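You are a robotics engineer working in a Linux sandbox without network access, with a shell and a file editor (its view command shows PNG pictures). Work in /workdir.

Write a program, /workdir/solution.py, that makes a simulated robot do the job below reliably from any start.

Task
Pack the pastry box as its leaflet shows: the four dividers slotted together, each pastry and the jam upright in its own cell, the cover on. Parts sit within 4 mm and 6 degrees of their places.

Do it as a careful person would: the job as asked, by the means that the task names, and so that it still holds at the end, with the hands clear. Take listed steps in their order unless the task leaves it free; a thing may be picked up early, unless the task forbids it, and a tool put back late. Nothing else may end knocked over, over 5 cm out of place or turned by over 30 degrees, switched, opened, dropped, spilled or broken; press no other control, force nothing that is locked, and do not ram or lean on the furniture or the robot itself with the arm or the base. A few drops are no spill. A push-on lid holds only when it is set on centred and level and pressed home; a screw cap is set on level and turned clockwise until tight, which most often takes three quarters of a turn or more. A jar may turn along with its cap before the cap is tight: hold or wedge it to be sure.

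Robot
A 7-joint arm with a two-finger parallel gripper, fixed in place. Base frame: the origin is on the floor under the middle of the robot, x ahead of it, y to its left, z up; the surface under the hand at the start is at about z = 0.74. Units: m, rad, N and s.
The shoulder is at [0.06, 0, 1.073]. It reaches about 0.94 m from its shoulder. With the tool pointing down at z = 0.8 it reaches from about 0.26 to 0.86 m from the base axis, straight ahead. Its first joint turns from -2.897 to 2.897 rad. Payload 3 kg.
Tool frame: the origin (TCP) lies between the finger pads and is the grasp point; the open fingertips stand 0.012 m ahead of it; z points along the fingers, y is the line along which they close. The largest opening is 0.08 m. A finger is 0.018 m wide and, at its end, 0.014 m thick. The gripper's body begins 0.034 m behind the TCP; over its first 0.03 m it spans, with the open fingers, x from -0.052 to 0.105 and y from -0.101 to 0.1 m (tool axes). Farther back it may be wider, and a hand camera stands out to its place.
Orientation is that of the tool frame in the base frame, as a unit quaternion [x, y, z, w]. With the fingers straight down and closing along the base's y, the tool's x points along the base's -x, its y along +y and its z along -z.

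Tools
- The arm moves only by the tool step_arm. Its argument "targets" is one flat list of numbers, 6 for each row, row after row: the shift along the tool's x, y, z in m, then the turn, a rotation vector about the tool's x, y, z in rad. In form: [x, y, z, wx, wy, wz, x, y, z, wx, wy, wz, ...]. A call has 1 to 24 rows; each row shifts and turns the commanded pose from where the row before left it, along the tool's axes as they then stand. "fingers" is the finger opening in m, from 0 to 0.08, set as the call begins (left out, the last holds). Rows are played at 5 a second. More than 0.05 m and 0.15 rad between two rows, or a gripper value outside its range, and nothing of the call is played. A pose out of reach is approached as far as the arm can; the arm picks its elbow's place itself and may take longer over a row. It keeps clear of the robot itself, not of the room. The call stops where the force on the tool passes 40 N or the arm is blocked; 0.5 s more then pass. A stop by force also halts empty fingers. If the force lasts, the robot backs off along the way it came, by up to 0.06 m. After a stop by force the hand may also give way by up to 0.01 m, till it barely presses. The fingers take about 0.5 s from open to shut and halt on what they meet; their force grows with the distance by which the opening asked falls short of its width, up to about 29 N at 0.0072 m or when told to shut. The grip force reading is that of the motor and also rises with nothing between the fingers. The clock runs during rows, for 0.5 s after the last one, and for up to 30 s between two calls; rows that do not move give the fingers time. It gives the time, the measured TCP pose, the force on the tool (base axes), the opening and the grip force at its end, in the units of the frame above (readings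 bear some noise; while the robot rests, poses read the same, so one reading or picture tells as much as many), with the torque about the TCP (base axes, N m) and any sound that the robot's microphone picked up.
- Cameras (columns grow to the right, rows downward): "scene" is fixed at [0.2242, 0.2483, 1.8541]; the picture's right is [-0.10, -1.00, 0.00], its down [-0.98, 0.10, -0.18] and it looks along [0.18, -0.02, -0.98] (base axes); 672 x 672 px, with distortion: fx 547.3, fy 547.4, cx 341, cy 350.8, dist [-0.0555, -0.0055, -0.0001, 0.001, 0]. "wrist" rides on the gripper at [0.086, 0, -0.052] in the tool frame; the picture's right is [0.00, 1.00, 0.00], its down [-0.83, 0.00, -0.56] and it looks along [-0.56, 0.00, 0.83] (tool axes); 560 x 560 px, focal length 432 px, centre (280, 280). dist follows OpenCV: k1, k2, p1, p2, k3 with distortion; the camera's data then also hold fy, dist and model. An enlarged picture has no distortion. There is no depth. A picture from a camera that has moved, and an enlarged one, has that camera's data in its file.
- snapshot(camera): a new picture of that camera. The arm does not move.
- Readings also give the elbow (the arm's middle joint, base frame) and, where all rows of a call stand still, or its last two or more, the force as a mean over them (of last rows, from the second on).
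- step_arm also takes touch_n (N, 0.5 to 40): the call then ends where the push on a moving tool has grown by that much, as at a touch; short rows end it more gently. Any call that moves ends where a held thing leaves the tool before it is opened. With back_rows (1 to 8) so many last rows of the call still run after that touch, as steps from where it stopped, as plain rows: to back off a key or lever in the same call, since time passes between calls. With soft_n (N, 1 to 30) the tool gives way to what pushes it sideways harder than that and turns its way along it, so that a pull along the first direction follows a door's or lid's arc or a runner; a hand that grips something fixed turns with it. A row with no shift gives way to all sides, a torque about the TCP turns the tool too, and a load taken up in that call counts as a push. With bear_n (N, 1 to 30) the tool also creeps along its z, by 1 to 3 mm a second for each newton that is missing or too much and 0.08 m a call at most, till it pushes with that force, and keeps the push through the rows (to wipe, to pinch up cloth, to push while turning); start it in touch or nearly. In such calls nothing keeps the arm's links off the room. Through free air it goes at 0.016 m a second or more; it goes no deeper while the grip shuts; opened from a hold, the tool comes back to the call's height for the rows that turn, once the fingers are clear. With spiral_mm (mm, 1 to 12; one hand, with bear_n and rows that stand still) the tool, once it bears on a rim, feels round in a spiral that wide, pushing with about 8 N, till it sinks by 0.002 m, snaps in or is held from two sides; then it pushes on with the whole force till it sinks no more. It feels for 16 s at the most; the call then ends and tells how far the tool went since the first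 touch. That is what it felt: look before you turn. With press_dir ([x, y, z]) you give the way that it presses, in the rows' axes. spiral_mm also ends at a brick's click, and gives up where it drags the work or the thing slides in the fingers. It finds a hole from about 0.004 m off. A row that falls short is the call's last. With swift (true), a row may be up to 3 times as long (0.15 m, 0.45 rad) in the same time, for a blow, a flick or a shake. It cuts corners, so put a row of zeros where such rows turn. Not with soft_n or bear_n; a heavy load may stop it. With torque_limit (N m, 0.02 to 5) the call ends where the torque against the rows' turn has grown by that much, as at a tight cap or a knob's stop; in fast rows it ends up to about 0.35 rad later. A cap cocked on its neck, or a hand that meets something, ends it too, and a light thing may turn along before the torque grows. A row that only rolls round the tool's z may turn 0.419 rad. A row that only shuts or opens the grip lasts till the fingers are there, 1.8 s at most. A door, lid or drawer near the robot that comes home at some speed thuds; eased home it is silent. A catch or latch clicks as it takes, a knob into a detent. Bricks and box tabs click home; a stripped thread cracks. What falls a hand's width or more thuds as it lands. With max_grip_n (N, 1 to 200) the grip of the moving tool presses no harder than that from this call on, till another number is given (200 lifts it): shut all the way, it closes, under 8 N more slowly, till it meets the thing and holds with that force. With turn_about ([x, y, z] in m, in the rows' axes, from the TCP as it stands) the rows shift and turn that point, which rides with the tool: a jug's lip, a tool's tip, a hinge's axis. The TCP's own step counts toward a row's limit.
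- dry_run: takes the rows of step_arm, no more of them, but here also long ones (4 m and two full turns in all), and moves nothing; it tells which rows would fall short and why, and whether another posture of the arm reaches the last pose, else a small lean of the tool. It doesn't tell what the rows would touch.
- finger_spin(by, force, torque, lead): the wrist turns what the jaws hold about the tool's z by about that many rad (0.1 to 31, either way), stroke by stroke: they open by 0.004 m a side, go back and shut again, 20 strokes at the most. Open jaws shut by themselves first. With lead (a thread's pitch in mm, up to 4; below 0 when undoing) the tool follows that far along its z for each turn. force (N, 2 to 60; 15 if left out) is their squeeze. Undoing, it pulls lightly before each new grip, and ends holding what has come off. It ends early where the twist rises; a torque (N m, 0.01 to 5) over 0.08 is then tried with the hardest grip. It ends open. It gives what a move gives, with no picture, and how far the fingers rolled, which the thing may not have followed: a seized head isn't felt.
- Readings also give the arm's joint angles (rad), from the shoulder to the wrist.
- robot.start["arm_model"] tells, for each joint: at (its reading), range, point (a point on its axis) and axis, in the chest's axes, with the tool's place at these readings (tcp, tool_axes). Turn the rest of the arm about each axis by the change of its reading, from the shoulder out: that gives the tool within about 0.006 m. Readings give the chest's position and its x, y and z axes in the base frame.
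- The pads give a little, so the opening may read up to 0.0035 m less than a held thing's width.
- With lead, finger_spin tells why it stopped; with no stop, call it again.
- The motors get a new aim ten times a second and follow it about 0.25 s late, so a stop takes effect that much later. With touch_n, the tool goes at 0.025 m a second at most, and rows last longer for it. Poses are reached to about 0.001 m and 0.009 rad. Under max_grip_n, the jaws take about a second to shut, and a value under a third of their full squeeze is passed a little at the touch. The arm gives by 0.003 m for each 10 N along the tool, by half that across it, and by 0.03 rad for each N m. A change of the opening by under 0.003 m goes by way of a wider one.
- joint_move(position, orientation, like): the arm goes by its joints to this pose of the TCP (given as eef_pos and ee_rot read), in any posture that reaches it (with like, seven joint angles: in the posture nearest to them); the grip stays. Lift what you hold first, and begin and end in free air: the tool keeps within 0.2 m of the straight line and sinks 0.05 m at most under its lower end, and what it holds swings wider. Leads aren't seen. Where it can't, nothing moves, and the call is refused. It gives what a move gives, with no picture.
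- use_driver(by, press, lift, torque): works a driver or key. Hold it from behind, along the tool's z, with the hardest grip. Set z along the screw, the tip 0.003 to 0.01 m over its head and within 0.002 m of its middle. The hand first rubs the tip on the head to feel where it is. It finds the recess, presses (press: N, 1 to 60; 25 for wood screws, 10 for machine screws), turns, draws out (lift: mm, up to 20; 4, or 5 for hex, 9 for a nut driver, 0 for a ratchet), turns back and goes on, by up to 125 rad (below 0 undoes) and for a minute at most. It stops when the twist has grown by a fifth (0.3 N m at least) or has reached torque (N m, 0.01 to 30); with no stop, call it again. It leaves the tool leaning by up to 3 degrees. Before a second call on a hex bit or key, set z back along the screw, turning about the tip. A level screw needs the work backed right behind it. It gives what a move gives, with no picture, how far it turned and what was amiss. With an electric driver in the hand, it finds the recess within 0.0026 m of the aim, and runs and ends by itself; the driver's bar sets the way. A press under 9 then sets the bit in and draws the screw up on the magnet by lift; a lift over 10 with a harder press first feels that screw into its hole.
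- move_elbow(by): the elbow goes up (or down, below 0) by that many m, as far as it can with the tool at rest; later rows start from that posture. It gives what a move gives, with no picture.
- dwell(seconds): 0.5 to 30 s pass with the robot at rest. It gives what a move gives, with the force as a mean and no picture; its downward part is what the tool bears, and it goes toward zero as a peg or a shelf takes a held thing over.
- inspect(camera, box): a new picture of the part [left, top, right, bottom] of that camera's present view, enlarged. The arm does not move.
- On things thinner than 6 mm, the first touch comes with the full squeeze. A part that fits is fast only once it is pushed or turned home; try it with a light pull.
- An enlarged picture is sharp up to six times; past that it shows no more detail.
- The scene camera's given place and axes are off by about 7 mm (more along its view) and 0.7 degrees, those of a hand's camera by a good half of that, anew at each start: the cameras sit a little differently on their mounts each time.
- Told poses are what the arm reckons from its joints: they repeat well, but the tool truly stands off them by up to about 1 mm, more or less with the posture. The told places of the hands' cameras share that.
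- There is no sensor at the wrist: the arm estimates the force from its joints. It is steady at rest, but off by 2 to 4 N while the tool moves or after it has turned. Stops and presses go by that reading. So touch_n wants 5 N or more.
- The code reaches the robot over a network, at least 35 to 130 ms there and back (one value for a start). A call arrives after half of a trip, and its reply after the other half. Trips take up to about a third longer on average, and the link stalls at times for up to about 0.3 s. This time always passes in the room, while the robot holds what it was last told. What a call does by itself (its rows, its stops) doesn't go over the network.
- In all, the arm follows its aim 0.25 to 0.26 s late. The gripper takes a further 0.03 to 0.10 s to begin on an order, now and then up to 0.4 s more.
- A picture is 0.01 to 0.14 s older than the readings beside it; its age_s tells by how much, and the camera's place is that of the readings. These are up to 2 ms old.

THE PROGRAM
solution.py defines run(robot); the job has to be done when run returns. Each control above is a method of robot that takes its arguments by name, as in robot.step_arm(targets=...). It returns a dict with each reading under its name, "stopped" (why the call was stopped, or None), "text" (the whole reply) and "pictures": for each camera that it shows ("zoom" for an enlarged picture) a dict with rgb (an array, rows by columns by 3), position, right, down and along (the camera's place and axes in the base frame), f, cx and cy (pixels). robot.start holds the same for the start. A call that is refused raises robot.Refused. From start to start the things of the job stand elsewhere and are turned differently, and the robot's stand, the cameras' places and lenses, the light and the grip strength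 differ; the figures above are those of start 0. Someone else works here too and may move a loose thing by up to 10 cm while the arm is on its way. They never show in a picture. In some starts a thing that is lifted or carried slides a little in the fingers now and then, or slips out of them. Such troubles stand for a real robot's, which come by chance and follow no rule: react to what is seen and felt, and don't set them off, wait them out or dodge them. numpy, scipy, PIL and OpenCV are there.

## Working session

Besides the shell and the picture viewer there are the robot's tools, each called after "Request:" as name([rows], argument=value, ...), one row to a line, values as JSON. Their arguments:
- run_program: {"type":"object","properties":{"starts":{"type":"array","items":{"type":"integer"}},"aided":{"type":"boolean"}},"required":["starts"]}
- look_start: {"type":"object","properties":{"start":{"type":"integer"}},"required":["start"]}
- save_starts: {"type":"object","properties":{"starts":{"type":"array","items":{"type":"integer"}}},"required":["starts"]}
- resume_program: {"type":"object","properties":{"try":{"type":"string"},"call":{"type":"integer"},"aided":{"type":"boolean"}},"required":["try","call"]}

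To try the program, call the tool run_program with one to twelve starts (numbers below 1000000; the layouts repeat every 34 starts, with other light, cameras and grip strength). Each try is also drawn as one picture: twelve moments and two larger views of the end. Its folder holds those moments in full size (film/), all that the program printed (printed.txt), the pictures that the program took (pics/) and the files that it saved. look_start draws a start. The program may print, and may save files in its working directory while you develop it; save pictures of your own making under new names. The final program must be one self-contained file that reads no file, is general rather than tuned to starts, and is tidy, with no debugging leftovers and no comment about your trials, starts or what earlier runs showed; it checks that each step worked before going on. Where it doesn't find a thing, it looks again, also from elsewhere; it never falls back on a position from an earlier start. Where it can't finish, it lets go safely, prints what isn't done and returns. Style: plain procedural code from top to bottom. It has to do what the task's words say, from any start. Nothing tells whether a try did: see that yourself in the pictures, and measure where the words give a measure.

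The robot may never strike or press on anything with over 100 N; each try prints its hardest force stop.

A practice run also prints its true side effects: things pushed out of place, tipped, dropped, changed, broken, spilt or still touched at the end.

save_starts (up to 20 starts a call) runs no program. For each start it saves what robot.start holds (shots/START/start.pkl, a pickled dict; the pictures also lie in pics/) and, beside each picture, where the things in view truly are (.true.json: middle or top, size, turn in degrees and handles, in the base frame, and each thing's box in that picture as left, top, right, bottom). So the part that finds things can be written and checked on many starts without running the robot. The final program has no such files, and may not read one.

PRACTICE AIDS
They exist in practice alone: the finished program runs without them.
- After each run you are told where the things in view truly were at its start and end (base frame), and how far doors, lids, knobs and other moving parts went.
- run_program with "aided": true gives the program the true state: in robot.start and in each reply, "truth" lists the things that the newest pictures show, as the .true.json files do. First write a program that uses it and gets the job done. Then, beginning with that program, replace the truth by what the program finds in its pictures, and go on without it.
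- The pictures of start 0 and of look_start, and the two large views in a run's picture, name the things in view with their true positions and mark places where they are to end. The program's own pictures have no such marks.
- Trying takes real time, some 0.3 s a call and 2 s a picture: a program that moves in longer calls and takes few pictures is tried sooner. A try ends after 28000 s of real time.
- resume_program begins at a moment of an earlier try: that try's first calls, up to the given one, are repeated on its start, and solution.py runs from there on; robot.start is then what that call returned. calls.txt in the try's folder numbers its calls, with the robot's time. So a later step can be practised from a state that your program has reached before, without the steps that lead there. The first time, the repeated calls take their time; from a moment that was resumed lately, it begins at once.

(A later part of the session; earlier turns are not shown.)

```bash
cd /workdir && cat src/p1_geometry.py src/p6_plans.py
```

```text
"""Packs the pastry box: long dividers, short dividers, three rows of pastries, cover.

Everything is found with the hand camera, by fitting models of the things to the edges in its
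pictures. Lengths are in metres, but the models' tables are written in millimetres.
"""
import functools
import itertools
from types import SimpleNamespace

import cv2
import numpy as np
from scipy import ndimage
from scipy.spatial import ConvexHull
from scipy.spatial.transform import Rotation

MM = 0.001
X, Y, Z = np.eye(3)
CORNERS = np.array(list(itertools.product((-1, 1), repeat=3)))


# ---------------------------------------------------------------- geometry

def turn(vector):
    return Rotation.from_rotvec(vector).as_matrix()


def turn_of(axes):
    return Rotation.from_matrix(axes).as_rotvec()


def pose(place=(0, 0, 0), axes=np.eye(3)):
    matrix = np.eye(4)
    matrix[:3, :3], matrix[:3, 3] = axes, place
    return matrix


def inverse(frame):
    return pose(-frame[:3, :3].T @ frame[:3, 3], frame[:3, :3].T)


def apply(frame, points):
    return np.asarray(points) @ frame[:3, :3].T + frame[:3, 3]


def shifted(frame, shift):
    return pose(frame[:3, 3] + shift, frame[:3, :3])


def turned_round(frame):
    return frame @ pose(axes=turn(np.pi * Z))


def between(a, b, share):
    axes = turn(turn_of(a[:3, :3])) @ turn(share * turn_of(a[:3, :3].T @ b[:3, :3]))
    return pose(a[:3, 3] + share * (b[:3, 3] - a[:3, 3]), axes)


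def unit(vectors):
    return vectors / np.maximum(np.linalg.norm(vectors, axis=-1, keepdims=True), 1e-12)


def wrap(angle, period=2 * np.pi):
    return (angle + period / 2) % period - period / 2


def bearing(vector):
    return np.arctan2(vector[1], vector[0])


def level(angle):
    return np.array([np.cos(angle), np.sin(angle), 0.0])


def apart(a, b):
    """Distance and angle between two poses."""
    return np.linalg.norm(a[:3, 3] - b[:3, 3]), np.linalg.norm(turn_of(a[:3, :3].T @ b[:3, :3]))


def spread(a, b):
    """Distance between two poses as seen from above."""
    return np.linalg.norm(a[:2, 3] - b[:2, 3])


def swing(a, b):
    """The shortest turn that takes direction a to direction b."""
    axis = np.cross(a, b)
    return turn(unit(axis) * np.arctan2(np.linalg.norm(axis), a @ b))


def corners(frame, blocks):
    return apply(frame, (blocks[:, None, :3] + CORNERS * blocks[:, None, 3:]).reshape(-1, 3))


# ---------------------------------------------------------------- choosing grips

# For each kind: directions across which it can be held (degrees), its width there, the height
# that the fingertips come down to, and how much worse that hold is than the best. From ROUGH on,
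# the thing may shift as the fingers close, so that such a hold serves only to set it aside.
ALL_ROUND = range(0, 180, 15)
ROUGH = 2
HOLDS = {"long divider": [([90], 3, -5, 0), ([90], 3, -1, 0.6), ([90], 3, 2.5, 1.8)],
         "short divider": [([90], 3, -5, 0), ([90], 3, -1, 0.6), ([90], 3, 2.5, 1.8)],
         "cover": [([90], 5, 55, 0), ([90], 5, 62, 0.5)],
         "croissant": [([90], 37, 14, 0), ([90], 37, 16, 0.6), ([90], 37, 9, 0),
                       ([70, 110], 39, 14.5, 2), ([60, 120], 41, 14, 2.2),
                       ([60, 120, 45, 135], 44, 7, 2.4), ([30, 150], 50, 5, 3), ([15, 165, 0], 55, 4.5, 3.4)],
         "chocolate roll": [([90], 38, 11, 0), ([90], 38, 6, 0), ([0], 47, 13, 0.8), ([0], 47, 17, 1.5),
                            ([70, 110], 46, 10, 2), ([25, 45, 135, 155], 51, 15, 2.2)],
         "swirl": [(ALL_ROUND, 41, 18, 0), (ALL_ROUND, 41, 22, 0.8), (ALL_ROUND, 41, 13, 0), (ALL_ROUND, 41, 6, 0.2)],
         "brioche": [(ALL_ROUND, 18, 27.3, 0), (ALL_ROUND, 41, 10, 0.3), (ALL_ROUND, 41, 5, 0.3)],
         "jam": [(ALL_ROUND, 40, 22, 0), (ALL_ROUND, 40, 32, 0.5), (ALL_ROUND, 40, 12, 0.3)]}

# A roll in its cell can be taken only so high up that it slips easily.
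CELL_HOLDS = {"chocolate roll": [([0], 47, 22.6, 1.9)]}

# What is hard to lift from its cell is slid between half-shut fingers: directions, widths,
# and how much farther the hand has to turn than the pastry shall.
CAGES = {"chocolate roll": [(0, 44.5, 1.3), (90, 30, 1)], "croissant": [(90, 30, 2.6)]}

PITCHES = (0, 12, -12, 24, -24, 34, -32, 42, 48)
ROLLS = (0, 7, -7, 14, -14, 21, -21, 27, -27)

# How the tool may lean to let go of a pastry that had fallen over, and how far that then has to drop.
LEANS = np.array([downward(0) @ turn(np.radians(roll) * X) @ turn(np.radians(pitch) * Y)
                  for pitch in range(-40, 71, 10) for roll in (0, 12, -12, 24, -24)])
DROPS = np.array([max(0, -corners(pose(18 * MM * Z, lean), HAND)[:, 2].min()) for lean in LEANS])


@functools.cache
def upright_grips(kind, boxed):
    """The tool's pose in the thing's frame as the fingers close, and once it is held, since a
    divider then lies flat to the pads."""
    grips, slides = [], [0]
    if kind in DIVIDERS:
        slides = [0, 10, -10] + [s * u for u in range(22, int(MODELS[kind].size / MM) - 8, 10) for s in (-1, 1)]
    rolls = ROLLS if MODELS[kind].period and kind != "cover" else [0]
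    for directions, width, tips, worse in HOLDS[kind] + boxed * CELL_HOLDS.get(kind, []):
        for across, flip, slide, pitch, roll in itertools.product(directions, (-90, 90), slides, PITCHES, rolls):
            tools = [pose(np.array([slide, 0, tips + 5]) * MM, downward(np.radians(across + flip))
                          @ turn(np.radians(lean) * X) @ turn(np.radians(pitch) * Y)) @ pose(-7 * MM * Z)
                     for lean in (roll, 0)]
            grips.append(SimpleNamespace(
                pose=tools[0], held=tools[kind in DIVIDERS], width=width * MM,
                true=kind in DIVIDERS or (roll == 0 and worse < ROUGH),
                cost=worse + abs(slide) / 70 + abs(pitch) / (40 if pitch > 0 else 25) + abs(roll) / 12))
    return grips


def flat_grips(thing):
    """Pinches of a flat divider by its edges, with the fingertips just above what it lies on."""
    grips = []
    for slide, flip, roll in itertools.product(range(-42, 43, 14), (0, np.pi), (0, 3, -3)):
        tools = [inverse(thing.pose) @ pose(apply(thing.pose, slide * MM * X) + (0.5 + 0.4 * abs(lean)) * MM * Z,
                                            downward(bearing(thing.pose[:3, 0]) + flip) @ turn(np.radians(lean) * X))
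                 @ pose(-12 * MM * Z) for lean in (roll, 0)]
        grips.append(SimpleNamespace(pose=tools[0], held=tools[1], width=20 * MM, true=False,
                                     cost=abs(slide) / 70 + abs(roll) / 3))
    return grips


def lean_costs(held):
    """What it costs to let go with each of the leans; tilted by over 45 degrees, a pastry won't fall upright."""
    tilts = np.degrees(np.arccos(np.clip(LEANS[:, 2] @ held[2, :3], -1, 1)))
    return np.interp(tilts, (0, 25, 45, 60, 105, 130, 180), (0, 0.4, 1.5, 3, 3.4, 5, 6)) + DROPS / (25 * MM)


def pinch(points, aside, depth):
    """Where the pads touch these points, given in the tool's axes, or None if they would slip off."""
    reached = (np.abs(points[:, 0] - aside) < 8 * MM) & (points[:, 2] < depth) & (points[:, 2] > depth - 18 * MM)
    passed = (np.abs(points[:, 0] - aside) < 11 * MM) & (points[:, 2] < depth + 4 * MM)
    if reached.sum() < 20 or np.ptp(points[passed, 1]) > np.ptp(points[reached, 1]) + 1.3 * MM:
        return None
    points = points[reached]
    return [np.average(points, 0, np.exp((side * points[:, 1] - max(side * points[:, 1])) / (0.3 * MM)))
            for side in (-1, 1)]


def pinches(job, thing):
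    """Grips across a pastry, however it lies; the best let the hand set it down upright."""
    grips = []
    for heading, roll, pitch in itertools.product(range(0, 360, 15), ROLLS, PITCHES):
        axes = (thing.pose[:3, :3].T @ downward(np.radians(heading))
                @ turn(np.radians(roll) * X) @ turn(np.radians(pitch) * Y))
        above = thing.pose @ pose(WAIST, axes) @ pose(-15 * MM * Z)
        if strain(above) > 1.3 or room_for_hand(job, above, 0.04, [thing]) < -4 * MM:
            continue
        points, cost = (crust(thing.kind) - WAIST) @ axes, lean_costs(axes).min() + abs(pitch) / 100 + abs(roll) / 25
        for aside, depth in itertools.product((0, 6, -6, 12, -12), (9, 4, 0, -4, -8)):
            if touches := pinch(points, aside * MM, depth * MM):
                line, middle = touches[1] - touches[0], np.mean(touches, axis=0)
                askew, off = np.arccos(unit(line)[1]), np.hypot(*middle[::2])
                if askew < 0.35 and 15 * MM < line[1] < 60 * MM:
                    tool = pose(WAIST, axes) @ pose((aside * MM, middle[1], (depth - 12) * MM))
                    grips.append(SimpleNamespace(
                        pose=tool, held=tool, width=line[1], true=False,
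                        cost=cost + 4 * askew + off / (20 * MM) + (9 - depth) ** 2 / 150 + abs(aside) / 25))
    return sorted(grips, key=lambda grip: grip.cost)


def grips_of(job, thing):
    """The usual ways to hold a thing as it lies, best first."""
    if is_flat(thing):
        return sorted(flat_grips(thing), key=lambda grip: grip.cost)
    if thing.kind in PASTRIES and not is_upright(thing):
        return []
    return sorted(upright_grips(thing.kind, thing in contents(job)), key=lambda grip: grip.cost)


def tightness(room):
    """What it costs to work with so little room."""
    return np.inf if room < 0.7 * MM else max(0, 1 - room / (5 * MM)) ** 2 * 2


def is_spoilt(thing, grip):
    """Whether a grip much like this has failed on the thing where it lies now."""
    return any(far < 5 * MM and angle < 0.3 for far, angle in (apart(thing.pose @ grip.pose, tool) for tool in thing.spoilt))


def taking(job, thing, grip, without=()):
    """How to come at the thing for this grip without catching anything else between the fingers, or None."""
    tool, without, best = thing.pose @ grip.pose, (thing, *without), None
    cost = strain(tool)
    if cost > 1 or room_for_hand(job, tool, grip.width - 2 * MM, without) < 0.7 * MM:
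        return None
    for play, narrow in ((16 * MM, 0), (11 * MM, 0.3), (7 * MM, 0.8)):
        gap = grip.width + play * (0.7 if thing.kind in DIVIDERS else 1)
        room = room_for_hand(job, tool, gap, without)
        if room < 0.7 * MM:
            continue
        above, back = (min(room_for_hand(job, shifted(tool, d * way), gap, without)
                           for d in (0.012, 0.025, 0.045, 0.07)) for way in (Z, -tool[:3, 2]))
        total = cost + narrow + tightness(min(room, above))
        if best is None or total < best.cost:
            best = SimpleNamespace(gap=gap, way=-tool[:3, 2] if back > min(room, above) - MM else Z, cost=total)
        if room > 5 * MM:
            break
    return best if best and best.cost < np.inf else None


def like_poses(kind, goal, grip):
    """The poses at the goal that look alike."""
    if kind == "cover" or goal[2, 2] < 0.99:
        turns = [0]
    elif MODELS[kind].period:
        turns = np.arange(0, 6.28, MODELS[kind].period)
    else:
        turns = np.arange(8) * np.pi / 4 - bearing(grip.held[:3, 1])
    return [goal @ pose(axes=turn(angle * Z)) for angle in turns]


def laying(job, thing, grip, goal):
    """Where the tool lets go of the thing so that it ends at the goal, or None."""
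    gap, without, best = grip.width + (6 if thing.kind in PASTRIES else 8) * MM, [thing], None
    firm = without + [other for other in job.things if other.kind not in PASTRIES]
    for end in like_poses(thing.kind, goal, grip):
        tool = end @ grip.held
        cost = strain(tool)
        if cost > 1:
            continue
        cost += 0.3 * apart(tool, job.tool)[1] if job.held else 0
        drop, most = 0, (14 if ground(job, end[:3, 3]) > job.table + 2 * MM else 34) * MM * (thing.kind in PASTRIES)
        least = 1.9 * MM if most else 0.9 * MM
        while drop <= most and (room := room_for_hand(job, shifted(tool, drop * Z), gap, without)) < least:
            drop += 1.1 * least - room
        if drop > most:
            continue
        above = min(room_for_hand(job, shifted(tool, (drop + d) * Z), gap, without) for d in (0.008, 0.025, 0.05))
        beside = room_of(job, shifted(tool, drop * Z), finger_blocks(gap), firm) - MM if most else room
        cost += drop / (10 * MM) + tightness(min(above, beside))
        if cost < (best.cost if best else np.inf):
            best = SimpleNamespace(end=end, tool=shifted(tool, drop * Z), gap=gap, drop=drop, cost=cost)
    return best


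def best_plan(job, things, goal, limit=np.inf):
    """The best way to bring one of the things to the goal in a single move, or None."""
    best = None
    for thing in things:
        for grip in grips_of(job, thing):
            if grip.cost > limit:
                break
            take = grip.true and not is_spoilt(thing, grip) and taking(job, thing, grip)
            lay = take and grip.cost + take.cost < limit and laying(job, thing, grip, goal)
            if lay and grip.cost + take.cost + lay.cost < limit:
                limit = grip.cost + take.cost + lay.cost
                best = SimpleNamespace(thing=thing, grip=grip, take=take, spot=None, cost=limit)
    return best


def takings(job, thing, without=()):
    """The few best ways to take a thing, each unlike the others, whatever comes after."""
    plans = []
    for source in (grips_of, pinches) if thing.kind in PASTRIES else (grips_of,):
        for grip in () if plans else source(job, thing):
            if take := not is_spoilt(thing, grip) and taking(job, thing, grip, without):
                plans.append(SimpleNamespace(thing=thing, grip=grip, take=take, spot=None, cost=grip.cost + take.cost))
            if len(plans) > 40:
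                break
    plans.sort(key=lambda plan: plan.cost)
    return [plan for i, plan in enumerate(plans)
            if all(apart(plan.grip.pose, other.grip.pose)[1] > 0.1 for other in plans[:i])][:4]


def twist_to(thing, goal):
    """The least turn about the vertical after which a thing faces as at its goal."""
    period = MODELS[thing.kind].period
    return wrap(bearing(goal[:3, 0]) - bearing(thing.pose[:3, 0]), period) if period else 0


def nudging(job, thing, goal):
    """A plan to slide a pastry to the middle of its cell, closing on it the way that it is most off, or None."""
    plans, error, twist = [], apply(inverse(thing.pose), goal[:3, 3]), abs(twist_to(thing, goal))
    for (across, width, overturn), flip in itertools.product(CAGES[thing.kind], (-90, 90)):
        tool = pose(35.4 * MM * Z, downward(np.radians(across + flip)))
        grip = SimpleNamespace(pose=tool, width=width * MM, overturn=overturn)
        if take := not is_spoilt(thing, grip) and taking(job, thing, grip):
            cost = take.cost - 2 * abs(error @ tool[:3, 1]) / MM - 30 * twist / overturn
            plans.append(SimpleNamespace(thing=thing, grip=grip, take=take, spot=None, cost=cost))
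    return min(plans, key=lambda plan: plan.cost, default=None)


def free_spots(job, thing):
    """Places on the counter, among the known things and well within reach, with the most room first."""
    hull = cv2.convexHull(np.float32([other.pose[:2, 3] for other in job.things]))
    pad, spots = np.array([(0, 0, 20, 22, 22, 20)]) * MM, []
    for side, radius in itertools.product(job.side + np.arange(-1.2, 1.2, 0.05), np.arange(0.38, 0.75, 0.03)):
        spot = SHOULDER * (1, 1, 0) + radius * level(side)
        if cv2.pointPolygonTest(hull, tuple(spot[:2]), True) > -0.01:
            spot = pose(spot + ground(job, spot) * Z)
            room = room_of(job, spot, pad, [thing])
            if room > 8 * MM and spot[2, 3] < job.table + 1.5 * MM:
                spots.append((0.1 * spread(spot, thing.pose) + 0.3 * max(0, 0.47 - radius)
                              - min(room, MODELS[thing.kind].size + 0.015), spot))
    return [spot for _, spot in sorted(spots, key=lambda spot: spot[0])[:12]]


def releases(thing, grip):
    """How a thing may stand on level ground as this grip lets go of it: upright, or as nearly as can be."""
    found = [(0, 0, MODELS[thing.kind].rests[0])] if thing.kind not in PASTRIES or is_upright(thing) else []
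    for cost, drop, lean in zip(lean_costs(grip.held), DROPS, LEANS) if thing.kind in PASTRIES else ():
        axes = lean @ grip.held[:3, :3].T
        found.append((cost + 0.01, drop, pose(np.r_[-(axes @ WAIST)[:2], -(crust(thing.kind) @ axes[2]).min()], axes)))
    return [SimpleNamespace(cost=cost, drop=drop, rest=rest) for cost, drop, rest in sorted(found, key=lambda it: it[0])]


def parking(job, thing, grip, release, spots, goal=None):
    """The best free place where the thing can be laid from this grip, and from where it can go to the goal."""
    start, spoilt, ends, found = thing.pose, thing.spoilt, [], None
    for (rank, spot), angle in itertools.product(enumerate(spots), np.arange(0, 6.28, np.pi / 6)):
        end = spot @ pose(axes=turn((bearing(start[:3, 0]) + angle) * Z)) @ release.rest
        lay = (strain(end @ grip.held) < 0.6 and room_of(job, end, MODELS[thing.kind].blocks, [thing]) > 8 * MM
               and laying(job, thing, grip, end))
        if lay and lay.cost < 2 + release.drop / (10 * MM):
            ends.append((lay.cost + 0.05 * rank + 0.05 * abs(wrap(angle)), end))
    for _, end in sorted(ends, key=lambda it: it[0]):
        thing.pose, thing.spoilt = end, []
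        if goal is None or release.cost or best_plan(job, [thing], goal, limit=2.5):
            found = end
            break
    thing.pose, thing.spoilt = start, spoilt
    return found


def leaning_spot(job, thing, grip):
    """Where a flat divider is let go so that it leans on the ends of the rack's rails, top edge up."""
    rack, up = known(job, "rack"), np.sign(thing.pose[2, 1]) * Z
    for side in (-1, 1) if rack else ():
        end = rack.pose @ pose(np.array([0, side * 64.3, 10.5]) * MM, np.c_[np.cross(up, -side * Y), up, -side * Y])
        tool = pose(end[:3, 3] + 8 * MM * Z, (end @ grip.held)[:3, :3])
        if (room_of(job, shifted(end, -9 * MM * Z), MODELS[thing.kind].blocks, [thing, rack]) > 4 * MM
                and room_for_hand(job, tool, 36 * MM, [thing]) > 0 and laying(job, thing, grip, end)):
            return end
    return None


def setting_aside(job, thing, goal):
    """A plan that sets the thing down elsewhere, as upright as can be, or None."""
    spots, options = free_spots(job, thing), []
    for plan in takings(job, thing):
        ways = releases(thing, plan.grip)[:1 if is_upright(thing) else 20]
        options += [(plan.cost + release.cost - ways[0].cost, plan, release) for release in ways]
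    for _, plan, release in sorted(options, key=lambda option: option[0]):
        plan.spot = leaning_spot(job, thing, plan.grip) if is_flat(thing) else parking(job, thing, plan.grip, release, spots, goal)
        if plan.spot is not None:
            return plan
    return None


def side_step(job, things, goal, movable):
    """A plan that sets one of the things down where it can be gripped better, or clears a neighbour away."""
    for thing in things:
        if plan := setting_aside(job, thing, goal):
            return plan
    for thing in things:
        for other in sorted(movable, key=lambda other: spread(other.pose, thing.pose)):
            if other is not thing and spread(other.pose, thing.pose) < 0.12 and takings(job, thing, [other]):
                if plan := setting_aside(job, other, None):
                    return plan
    return None
```

```bash
cd /workdir && cat dev/x11.py dev/hook.py dev/build.py dev/t77.py dev/replay.py; cat dev/sum.py
```

```text
import re
_N=int(re.search(r'start(\d+)',os.getcwd()).group(1)); _S=SimpleNamespace(rng=np.random.default_rng(_N),done=set(),n=0)
def lay_down(job,aim,f=lay_down):
    th=job.held; rng=_S.rng; g=aim()
    if th.kind in PASTRIES and g is not None and over_box(job,g) and _N<4000:
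        key=tuple(np.rint(apply(inverse(known(job,'box').pose),g[:3,3])[:2]/.05))
        if key not in _S.done and (th.kind in CAGES or rng.random()<.2):
            _S.done.add(key); s=rng.choice([-1,1],3); m=rng.integers(4)
            x,y,a=(((4.5,0,0),(0,4.5,0),(0,0,9),(3,2.5,5))[m] if th.kind=='chocolate roll' else ((0,0,8),(0,4,0),(0,0,10),(0,2.5,6))[m] if th.kind=='croissant' else (4,2,0))*s
            _say('SABOTAGE off',th.kind,x,y,a)
            return f(job,lambda:aim()@pose((x*MM,y*MM,0),turn(np.radians(a)*Z)))
        _S.done.add(key)
    return f(job,aim)
def hover_over(job,aim,f=hover_over):
    th=job.held; rng=_S.rng
    if not th or th.kind!='cover' or _S.n>=(2 if _N<4000 else 8) or aim() is None or not over_box(job,aim()): return f(job,aim)
    _S.n+=1; lay=laying(job,th,holding(job),aim()); u=rng.choice([rng.uniform(.15,1),rng.uniform(.5,1)])
    path=route(job,raised(job,lay.tool)); i=int(np.clip(u*len(path),0,len(path)-1))
    move(job,path[:i],0) if i else None
    if job.held:
        job.held=None; move(job,path[i:i+2],fingers=.03); set_fingers(job,.08); th.pose=measured(job)@job.hold; lose(job,th)
        _say('SABOTAGE drop cover u%.2f'%u)
    return None
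def search_at(job,place,kinds,f=search_at):
    f(job,place,kinds)
    if 'cover' in kinds and known(job,'cover'): _say('SABOTAGE result',_th(known(job,'cover')),'tilt %.1f'%np.degrees(np.arccos(min(1,known(job,'cover').pose[2,2]))))
if _N>=4000:
    def places_in_box(f=places_in_box): return f()[-1:]
    def next_place(job,f=next_place):
        for p in job.places: p.tries=min(p.tries,5); p.mends=min(p.mends,1)
        return f(job)


# ======== debug hook (development only) ========
import pickle, time, traceback, os
_NAMES={'pastry box':'box','box cover':'cover','pastry pan':'pan','leaflet':'leaflet','long divider':'long divider','short divider':'short divider','mini chocolate roll':'chocolate roll','mini cinnamon swirl':'swirl','mini croissant':'croissant','mini brioche':'brioche','mini jam pot':'jam'}
_D=SimpleNamespace(log=[],out=None,truth=[],job=None,t=0,n=0,depth=0,t0=time.time(),prev=[],fresh=None,cap=1100)
def _say(*a):
    _D.out.write('%3d %4.0f '%(_D.n,_D.t)+'  '*_D.depth+' '.join(str(x) for x in a)+'\n'); _D.out.flush()
def _r(v,k=1): return '['+' '.join('%.*f'%(k,x) for x in np.ravel(v))+']'
def _centre(t):
    h={'box':12.3,'cover':39,'pan':12.5,'chocolate roll':15.5,'swirl':15,'croissant':16,'brioche':19.5,'jam':21}.get(t.kind,0)
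    return apply(t.pose,h*MM*Z) if t.kind!='leaflet' else t.pose[:3,3]+unit(t.pose[:3,1]*(1,1,0))*.0965
def _err(t):
    T=[u for u in _D.truth or [] if _NAMES.get(u['name'])==t.kind]
    if not T: return ''
    c=_centre(t); u=min(T,key=lambda u:np.linalg.norm(c-u['centre'])); per=MODELS[t.kind].period
    if t.kind in('box','cover'): per=2*np.pi
    e=(c-u['centre'])*1000
    if t.kind=='leaflet': e[2]=0
    return 'err'+_r(e,0)+(' %.0fdeg'%np.degrees(wrap(bearing(t.pose[:3,0])-np.radians(u['yaw']),per)) if per else '')+(' tilt%d'%u['tilt'] if u['tilt']%180 else '')
def _th(t): return '%s@%s m%.2f s%.2f %s'%(t.kind[:5],_r(t.pose[:3,3]*1000,0),t.match,t.seen,_err(t))
class _Proxy:
    def __init__(s,robot):
        s._r=robot; s.start=robot.start; s.Refused=robot.Refused; _D.log.append(('start',{},s._slim(robot.start)))
    def _slim(s,r):
        r=dict(r); r['pictures']={k:dict(p,rgb=cv2.imencode('.png',p['rgb'])[1]) for k,p in r.get('pictures',{}).items()}; return r
    def __getattr__(s,name):
        def call(**k):
            if _D.n>_D.cap: raise KeyError('call cap')
            r=getattr(s._r,name)(**k); _D.n+=1; _D.t=r.get('t',_D.t); _D.log.append((name,k,s._slim(r)))
            if r.get('stopped'): _say('STOP',r['stopped'][:70],_r(r.get('eef_pos',[]),4),_r(r.get('wrist_force',[])),r.get('finger_gap'))
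            if 'out of reach' in r.get('text','') and name!='move_elbow': _say('OUT',[l[:150] for l in r['text'].split('\n') if 'out of reach' in l],r['joint angles'])
            snd=[l for l in r.get('text','').split('\n') if 'sound' in l or 'heard' in l or 'thud' in l]
            if snd: _say('SOUND',snd)
            if r.get('truth'):
                _D.truth=r['truth']
                for u in r['truth']:
                    if u['name'] not in _NAMES: continue
                    same=[p for p in _D.prev if p['name']==u['name']]
                    p=min(same,key=lambda p:np.linalg.norm(np.array(p['centre'])-u['centre']),default=None)
                    d=np.linalg.norm(np.array(p['centre'])-u['centre']) if p else 9
                    if d>.0025:
                        if len(same)>=COUNTS[_NAMES[u['name']]]+(u['name']=='leaflet'):
                            h=_D.job.held if _D.job else None
                            if not(h and h.kind==_NAMES[u['name']]) and (d>.0045 and _D.fresh!=_NAMES[u['name']] or u['name']=='pastry box'): _say('TRUE',u['name'],'now',u['centre'],u['yaw'],u['tilt'],'nearest old %.0f mm'%(d*1000))
                        _D.prev.append(u)
            return r
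        return call
def _wrap(name,before=None,after=None,nest=True):
    f=globals()[name]
    def g(*a,**k):
        if a and hasattr(a[0],'things'): _D.job=a[0]
        if before: _say(name,before(*a,**k))
        t=time.time(); _D.depth+=nest
        try: r=f(*a,**k)
        finally: _D.depth-=nest
        if after: _say('=',name,after(r,*a,**k),'(%.0fs)'%(time.time()-t) if time.time()-t>4 else '')
        return r
    globals()[name]=g
def _plan(p):
    g=p.grip.pose; tip=apply(g,7*MM*Z); st=posture(p.thing.pose@g)
    return '%s u%.0f tip%.0f across%.0f lean%.0f spin%.1f r%.2f cost%.1f gap%.0f %s%s'%(_th(p.thing),tip[0]/MM,tip[2]/MM-5,np.degrees(bearing(g[:3,1]))%180,np.degrees(np.linalg.norm(st[4:])),st[3],st[1],p.cost,p.take.gap/MM,'' if is_upright(p.thing) else 'TUMBLED%.0f '%np.degrees(np.arccos(p.thing.pose[2,2])),'' if p.spot is None else 'PARK'+_r(p.spot[:2,3],3)+' t%.0f'%np.degrees(np.arccos(min(1,p.spot[2,2]))))
def _admit(job,guesses,least,f=admit):
    old=list(job.things); f(job,guesses,least)
    for t in job.things:
        if not any(t is o for o in old): _say('found',_th(t),'' if is_upright(t) or t.kind=='leaflet' else 'TUMBLED%.0f'%np.degrees(np.arccos(t.pose[2,2])))
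admit=_admit
def _refit(job,thing,views,reach=4*MM,f=refit):
    b=thing.pose; r=f(job,thing,views,reach)
    import inspect as _i
    who=_i.stack()[1].function
    if who!='refresh' or r is False or apart(b,thing.pose)[0]>2*MM: _say('refit',who,r,_th(thing),'moved %.1f %.1f'%(apart(b,thing.pose)[0]/MM,np.degrees(apart(b,thing.pose)[1])))
    return r
refit=_refit
def _check_hold(job,view,f=check_hold):
    r=f(job,view)
    if job.held.kind in PASTRIES: _say('hold',_th(job.held),'gap %.1f'%(job.reading['finger_gap']/MM),'CHANGED %.1f'%(r/MM) if r else '')
    return r
check_hold=_check_hold
def _route(job,goal,f=route):
    p=f(job,goal); room=min(room_on_way(job,t) for t in p)
    if room<0.004: _say('TIGHT route %.1f'%(room/MM))
    return p
route=_route
_wrap('calibrate',None,lambda r,job,box,views:'%d of %d table %.4f mount %s %s'%(r,len(views),job.table,_r((job.mount[:3,3]-MOUNT[:3,3])/MM),_th(box)))
_wrap('get_bearings',None,lambda r,job:'missing %s'%[k for k in COUNTS if missing(job,k)])
_wrap('fill',lambda job,p:'%d %s ---------- real %.0fs'%([q is p for q in job.places].index(True),p.kind,time.time()-_D.t0))
_wrap('find_missing',lambda job,k:'%s lost %s'%(k,[t.kind for t in job.lost]),lambda r,job,k:[k for k in COUNTS if missing(job,k)])
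_wrap('nudge',lambda job,p,v,g:_plan(p)+' '+_mis(job,p.thing))
_wrap('grasp',lambda job,p,v:_plan(p),lambda r,job,p,v:'%s gap %.1f'%(r,job.reading['finger_gap']/MM))
for _n in ('lower','ease_in'): _wrap(_n,None,lambda r,job,lay:'%s drop %.1f off %s F %s'%(r,lay.drop/MM,_r((measured(job)[:3,3]-lay.tool[:3,3])/MM),_r(job.reading['wrist_force'])),False)
def _mis(job,t):
    for p in job.places:
        if occupant(job,p) is t:
            l=inverse(goal_of(job,p))@t.pose
            return 'misfit %.2f off %s %.1f'%(misfit(job,p),_r(l[:3,3]/MM),np.degrees(wrap(bearing(l[:3,0]),MODELS[t.kind].period or 1e-9)))
    return 'aside'
def way_out(job,f=way_out):
    r=f(job)
    if np.hypot(*r[:2])>MM: _say('WAYOUT',_r(r/MM))
    return r
_wrap('stand_up',None,lambda r,job,s:'%s gap %.1f %s'%(bool(job.held),job.reading['finger_gap']/MM,_th(job.held) if job.held else ''))
def line_up(job,tool,f=line_up):
    a=measured(job)[:2,3]-tool[:2,3]; n=_D.n; f(job,tool); _say('line_up',_D.n-n,_r(a/MM),_r((measured(job)[:2,3]-tool[:2,3])/MM))
def check_dividers(job,views,f=check_dividers):
    T=[t for t in contents(job) if t.kind in DIVIDERS]; f(job,views); _say('dividers',' '.join('%.2f/%.2f'%(t.match,t.seen) for t in T))
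_wrap('set_down_here',lambda job:'')
_wrap('look_over_box',None,lambda r,job:' '.join('%.2f'%misfit(job,p) for p in job.places[:-1]))
_wrap('check_laid',None,lambda r,job,t:'%s %s'%(_th(t),_mis(job,t)))
_f=let_go
def let_go(job,gap):
    _D.fresh=job.held.kind; return _f(job,gap)
_f2=fill
def fill(job,i):
    _D.fresh=None; return _f2(job,i)
_wrap('lose',lambda job,t:_th(t))
_wrap('put_away',lambda job:'held')
_wrap('side_step',None,lambda r,*a:bool(r))
def _verdict(T):
    B=[u for u in T if u['name']=='pastry box']
    if not B: B=[u for u in _D.prev if u['name']=='pastry box'][-1:]
    b=pose(np.r_[B[0]['centre'][:2],.74],turn(np.radians(B[0]['yaw'])*Z)); out=[]
    for p in places_in_box():
        g=b@p.pose; C=[u for u in (_D.last if p.kind!='cover' else T) if _NAMES.get(u['name'])==p.kind]
        g=(_D.lastbox if p.kind!='cover' else b)@p.pose
        if not C: out.append('%s?'%p.kind[:3]); continue
        u=min(C,key=lambda u:np.linalg.norm(u['centre'][:2]-g[:2,3])); per=MODELS[p.kind].period
        d=np.linalg.norm(u['centre'][:2]-g[:2,3])/MM; a=abs(np.degrees(wrap(np.radians(u['yaw'])-bearing(g[:3,0]),per))) if per else 0; tl=min(u['tilt'],180-u['tilt']) if p.kind in DIVIDERS else u['tilt']
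        if d>2.6 or a>3.5 or tl>3: out.append('%s %.1fmm %.0fdeg t%d'%(p.kind[:3],d,a,tl))
    return out
def look_over_box(job,f=look_over_box):
    f(job); _D.last=_D.truth; B=[u for u in _D.truth if u['name']=='pastry box']
    if B: _D.lastbox=pose(np.r_[B[0]['centre'][:2],.74],turn(np.radians(B[0]['yaw'])*Z))
_run=run
def run(robot):
    _D.out=open('debug.txt','w')
    try: _run(_Proxy(robot))
    except Exception: _say(traceback.format_exc()); print(traceback.format_exc()[-600:])
    finally:
        try: _say('TRUTH',_verdict(_D.truth))
        except Exception as e: _say('TRUTH ?',e)
        _say('END real %.0fs'%(time.time()-_D.t0))
        if type(robot).__name__!='Fake': pickle.dump(_D.log,open('calls.pkl','wb'))
import glob,sys
s='\n\n'.join(open(f).read().rstrip('\n')+'\n' for f in sorted(glob.glob('/workdir/src/p*.py')))
if 'debug' in sys.argv: s+=open('/workdir/dev/hook.py').read()
if 'exp' in sys.argv: s+=open('/workdir/dev/xlib.py').read()
for a in sys.argv[1:]:
    if a.endswith('.py'): s+='\n'+open(a).read()
open('/workdir/solution.py','w').write(s); compile(s,'solution.py','exec'); print(len(s.split('\n')),'lines')
exec(open('/workdir/dev/lab.py').read()); exec(open('/workdir/dev/replay.py').read())
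V=views_of('029_start32',lambda i:i<32 or 545<i<660); job,V,T=job_of('029_start32',V)
job.things=[job.box]
print(sorted(k for k in V if k>500))
for ks in ((546,549),(570,573),(570,),(578,)):
    views=[V[k] for k in ks if k in V]; t0=time.time()
    u=[u for u in views[0].truth if u['name']=='box cover'][0]
    chart=new_chart(job,views,(.475,.337),.3)
    G=[g for rise in (0,18,36) for g in sweep(job,chart,'cover',pose(rise*MM*Z),2)]
    for g in G:
        s=g.score
        for reach in (24,12,5): fit(job,g,views,reach*MM,FREE,apply(g.pose,49*MM*Z))
        print(ks,'%.2f m%.2f s%.2f'%(s,g.match,g.seen),np.round((apply(g.pose,39*MM*Z)-u['centre'])/MM,1),'tilt %.1f'%np.degrees(np.arccos(min(1,g.pose[2,2]))),u['tilt'],'%.0f'%wrap(np.degrees(bearing(g.pose[:3,0]))-u['yaw'],180))
    print(time.time()-t0)
# usage: exec after lab.py; replay(run_dir, stop_at_call) -> job at that call (raises Stop inside)
class Stop(BaseException): pass
class Fake:
    replay=1
    class Refused(Exception): pass
    def __init__(s,d,stop=10**9):
        s.L=pickle.load(open(d+'/calls.pkl','rb')); s.i=0; s.stop=stop; s.start=s.full(s.L[0][2])
    def full(s,r):
        r=dict(r); r['pictures']={k:dict(p,rgb=cv2.imdecode(p['rgb'],1)) for k,p in r.get('pictures',{}).items()}; return r
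    def __getattr__(s,name):
        def call(**k):
            s.i+=1
            if s.i>s.stop or s.i>=len(s.L): raise Stop()
            n,k0,r=s.L[s.i]
            if n!=name: print('DIVERGED at',s.i,n,name); raise Stop()
            return s.full(r)
        return call
def rundir(x): return '/workdir/runs/'+x if os.path.isdir('/workdir/runs/'+x) else sorted(glob.glob('/workdir/runs/%s*'%x))[-1] if not os.path.isdir(x) else x
def views_of(d,keep=lambda i:i<700):
    """dict call number -> view (with rgb, truth)"""
    L=pickle.load(open(rundir(d)+'/calls.pkl','rb')); V={}; last=L[0][2]
    for i,(n,k,r) in enumerate(L):
        if 'eef_pos' in r: last=r
        if n=='snapshot' and 'wrist' in r['pictures'] and keep(i):
            p=dict(r['pictures']['wrist']); p['rgb']=cv2.imdecode(p['rgb'],1)
            v=new_view(p,last['eef_pos'],last['finger_gap']); v.rgb=p['rgb']; v.truth=r.get('truth'); v.n=i; V[i]=v
    return V
def job_of(d,V=None):
    """job calibrated from the run's first views, using truth for the box's start"""
    V=V or views_of(d); first=[V[k] for k in sorted(V)[:13]]
    T=[]
    for v in first:
        for t in v.truth or []:
            if not any(t['name']==u['name'] and np.linalg.norm(np.array(t['centre'])-u['centre'])<.003 for u in T): T.append(t)
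    T=true_things(T); box=[t for t in T if t.kind=='box'][0]
    job=SimpleNamespace(mount=MOUNT.copy(),things=[],doubt=.004,table=.74,mistakes=[],held=None,lost=[],neutral=np.median([v.usual for v in first[:5]],axis=0))
    b=new_thing('box',box.pose.copy()); job.q=calibrate(job,b,first); job.doubt=.001; job.box=b
    return job,V,T
import sys,glob,re,pickle,numpy as np
exec(open('/workdir/dev/lab.py').read())
W=int(os.environ.get('W',125)); N=int(os.environ.get('N',14))
def final(d):
    try: L=pickle.load(open(d+'/calls.pkl','rb'))
    except Exception: return ''
    return ''
for d in sorted(sum([glob.glob('/workdir/runs/%s*'%a) for a in sys.argv[1:]],[])):
    if not os.path.exists(d+'/debug.txt'): continue
    T=open(d+'/debug.txt').read().split('\n'); out=[]; fills=0
    for l in T:
        s=re.sub(r'\s+',' ',l).strip(); b=s.split(' ',2)[-1]
        if b.startswith('fill'): fills+=1; continue
        e=re.search(r'err\[(\S+) (\S+) (\S+)\]',b); big=e and max(abs(float(x)) for x in e.groups())>3
        m=re.search(r'misfit (\S+)',b)
        if (b.startswith(('TRUE','OUT','SOUND','TIGHT','lose','put_away','Trace','File','= side_step False','= stand_up','set_down','TRUTH','WAYOUT')) or 'Error' in l or (b.startswith('STOP') and 'changed by as much' not in b) or 'CHANGED' in b or 'PARK' in b or 'TUMBLED' in b or 'SLID' in b
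            or b.startswith(('= pick_up False','= grasp False','SABOTAGE','nudge','= lower False','= ease_in False')) or (b.startswith('found') and big and not b.startswith(('found leaf','found pan'))) or (m and .7<float(m.group(1))<5) or (b.startswith('= check_laid') and big)
            or (b.startswith('= get_bearings') and "['long divider', 'short divider']" not in b) or (b.startswith('= find_missing') and not b.startswith('= find_missing []'))):
            line=s.split(' ')[0]+' '+b[:W]
            if not out or out[-1].split(' ',1)[1]!=line.split(' ',1)[1]: out.append(line)
    print('==',os.path.basename(d),'fills',fills,T[-2][-16:],open(d+'/printed.txt').read().strip()[:60].replace('\n',' '))
    for l in out[:N]: print('  ',l)
    if len(out)>N: print('   ... %d more'%(len(out)-N))
```

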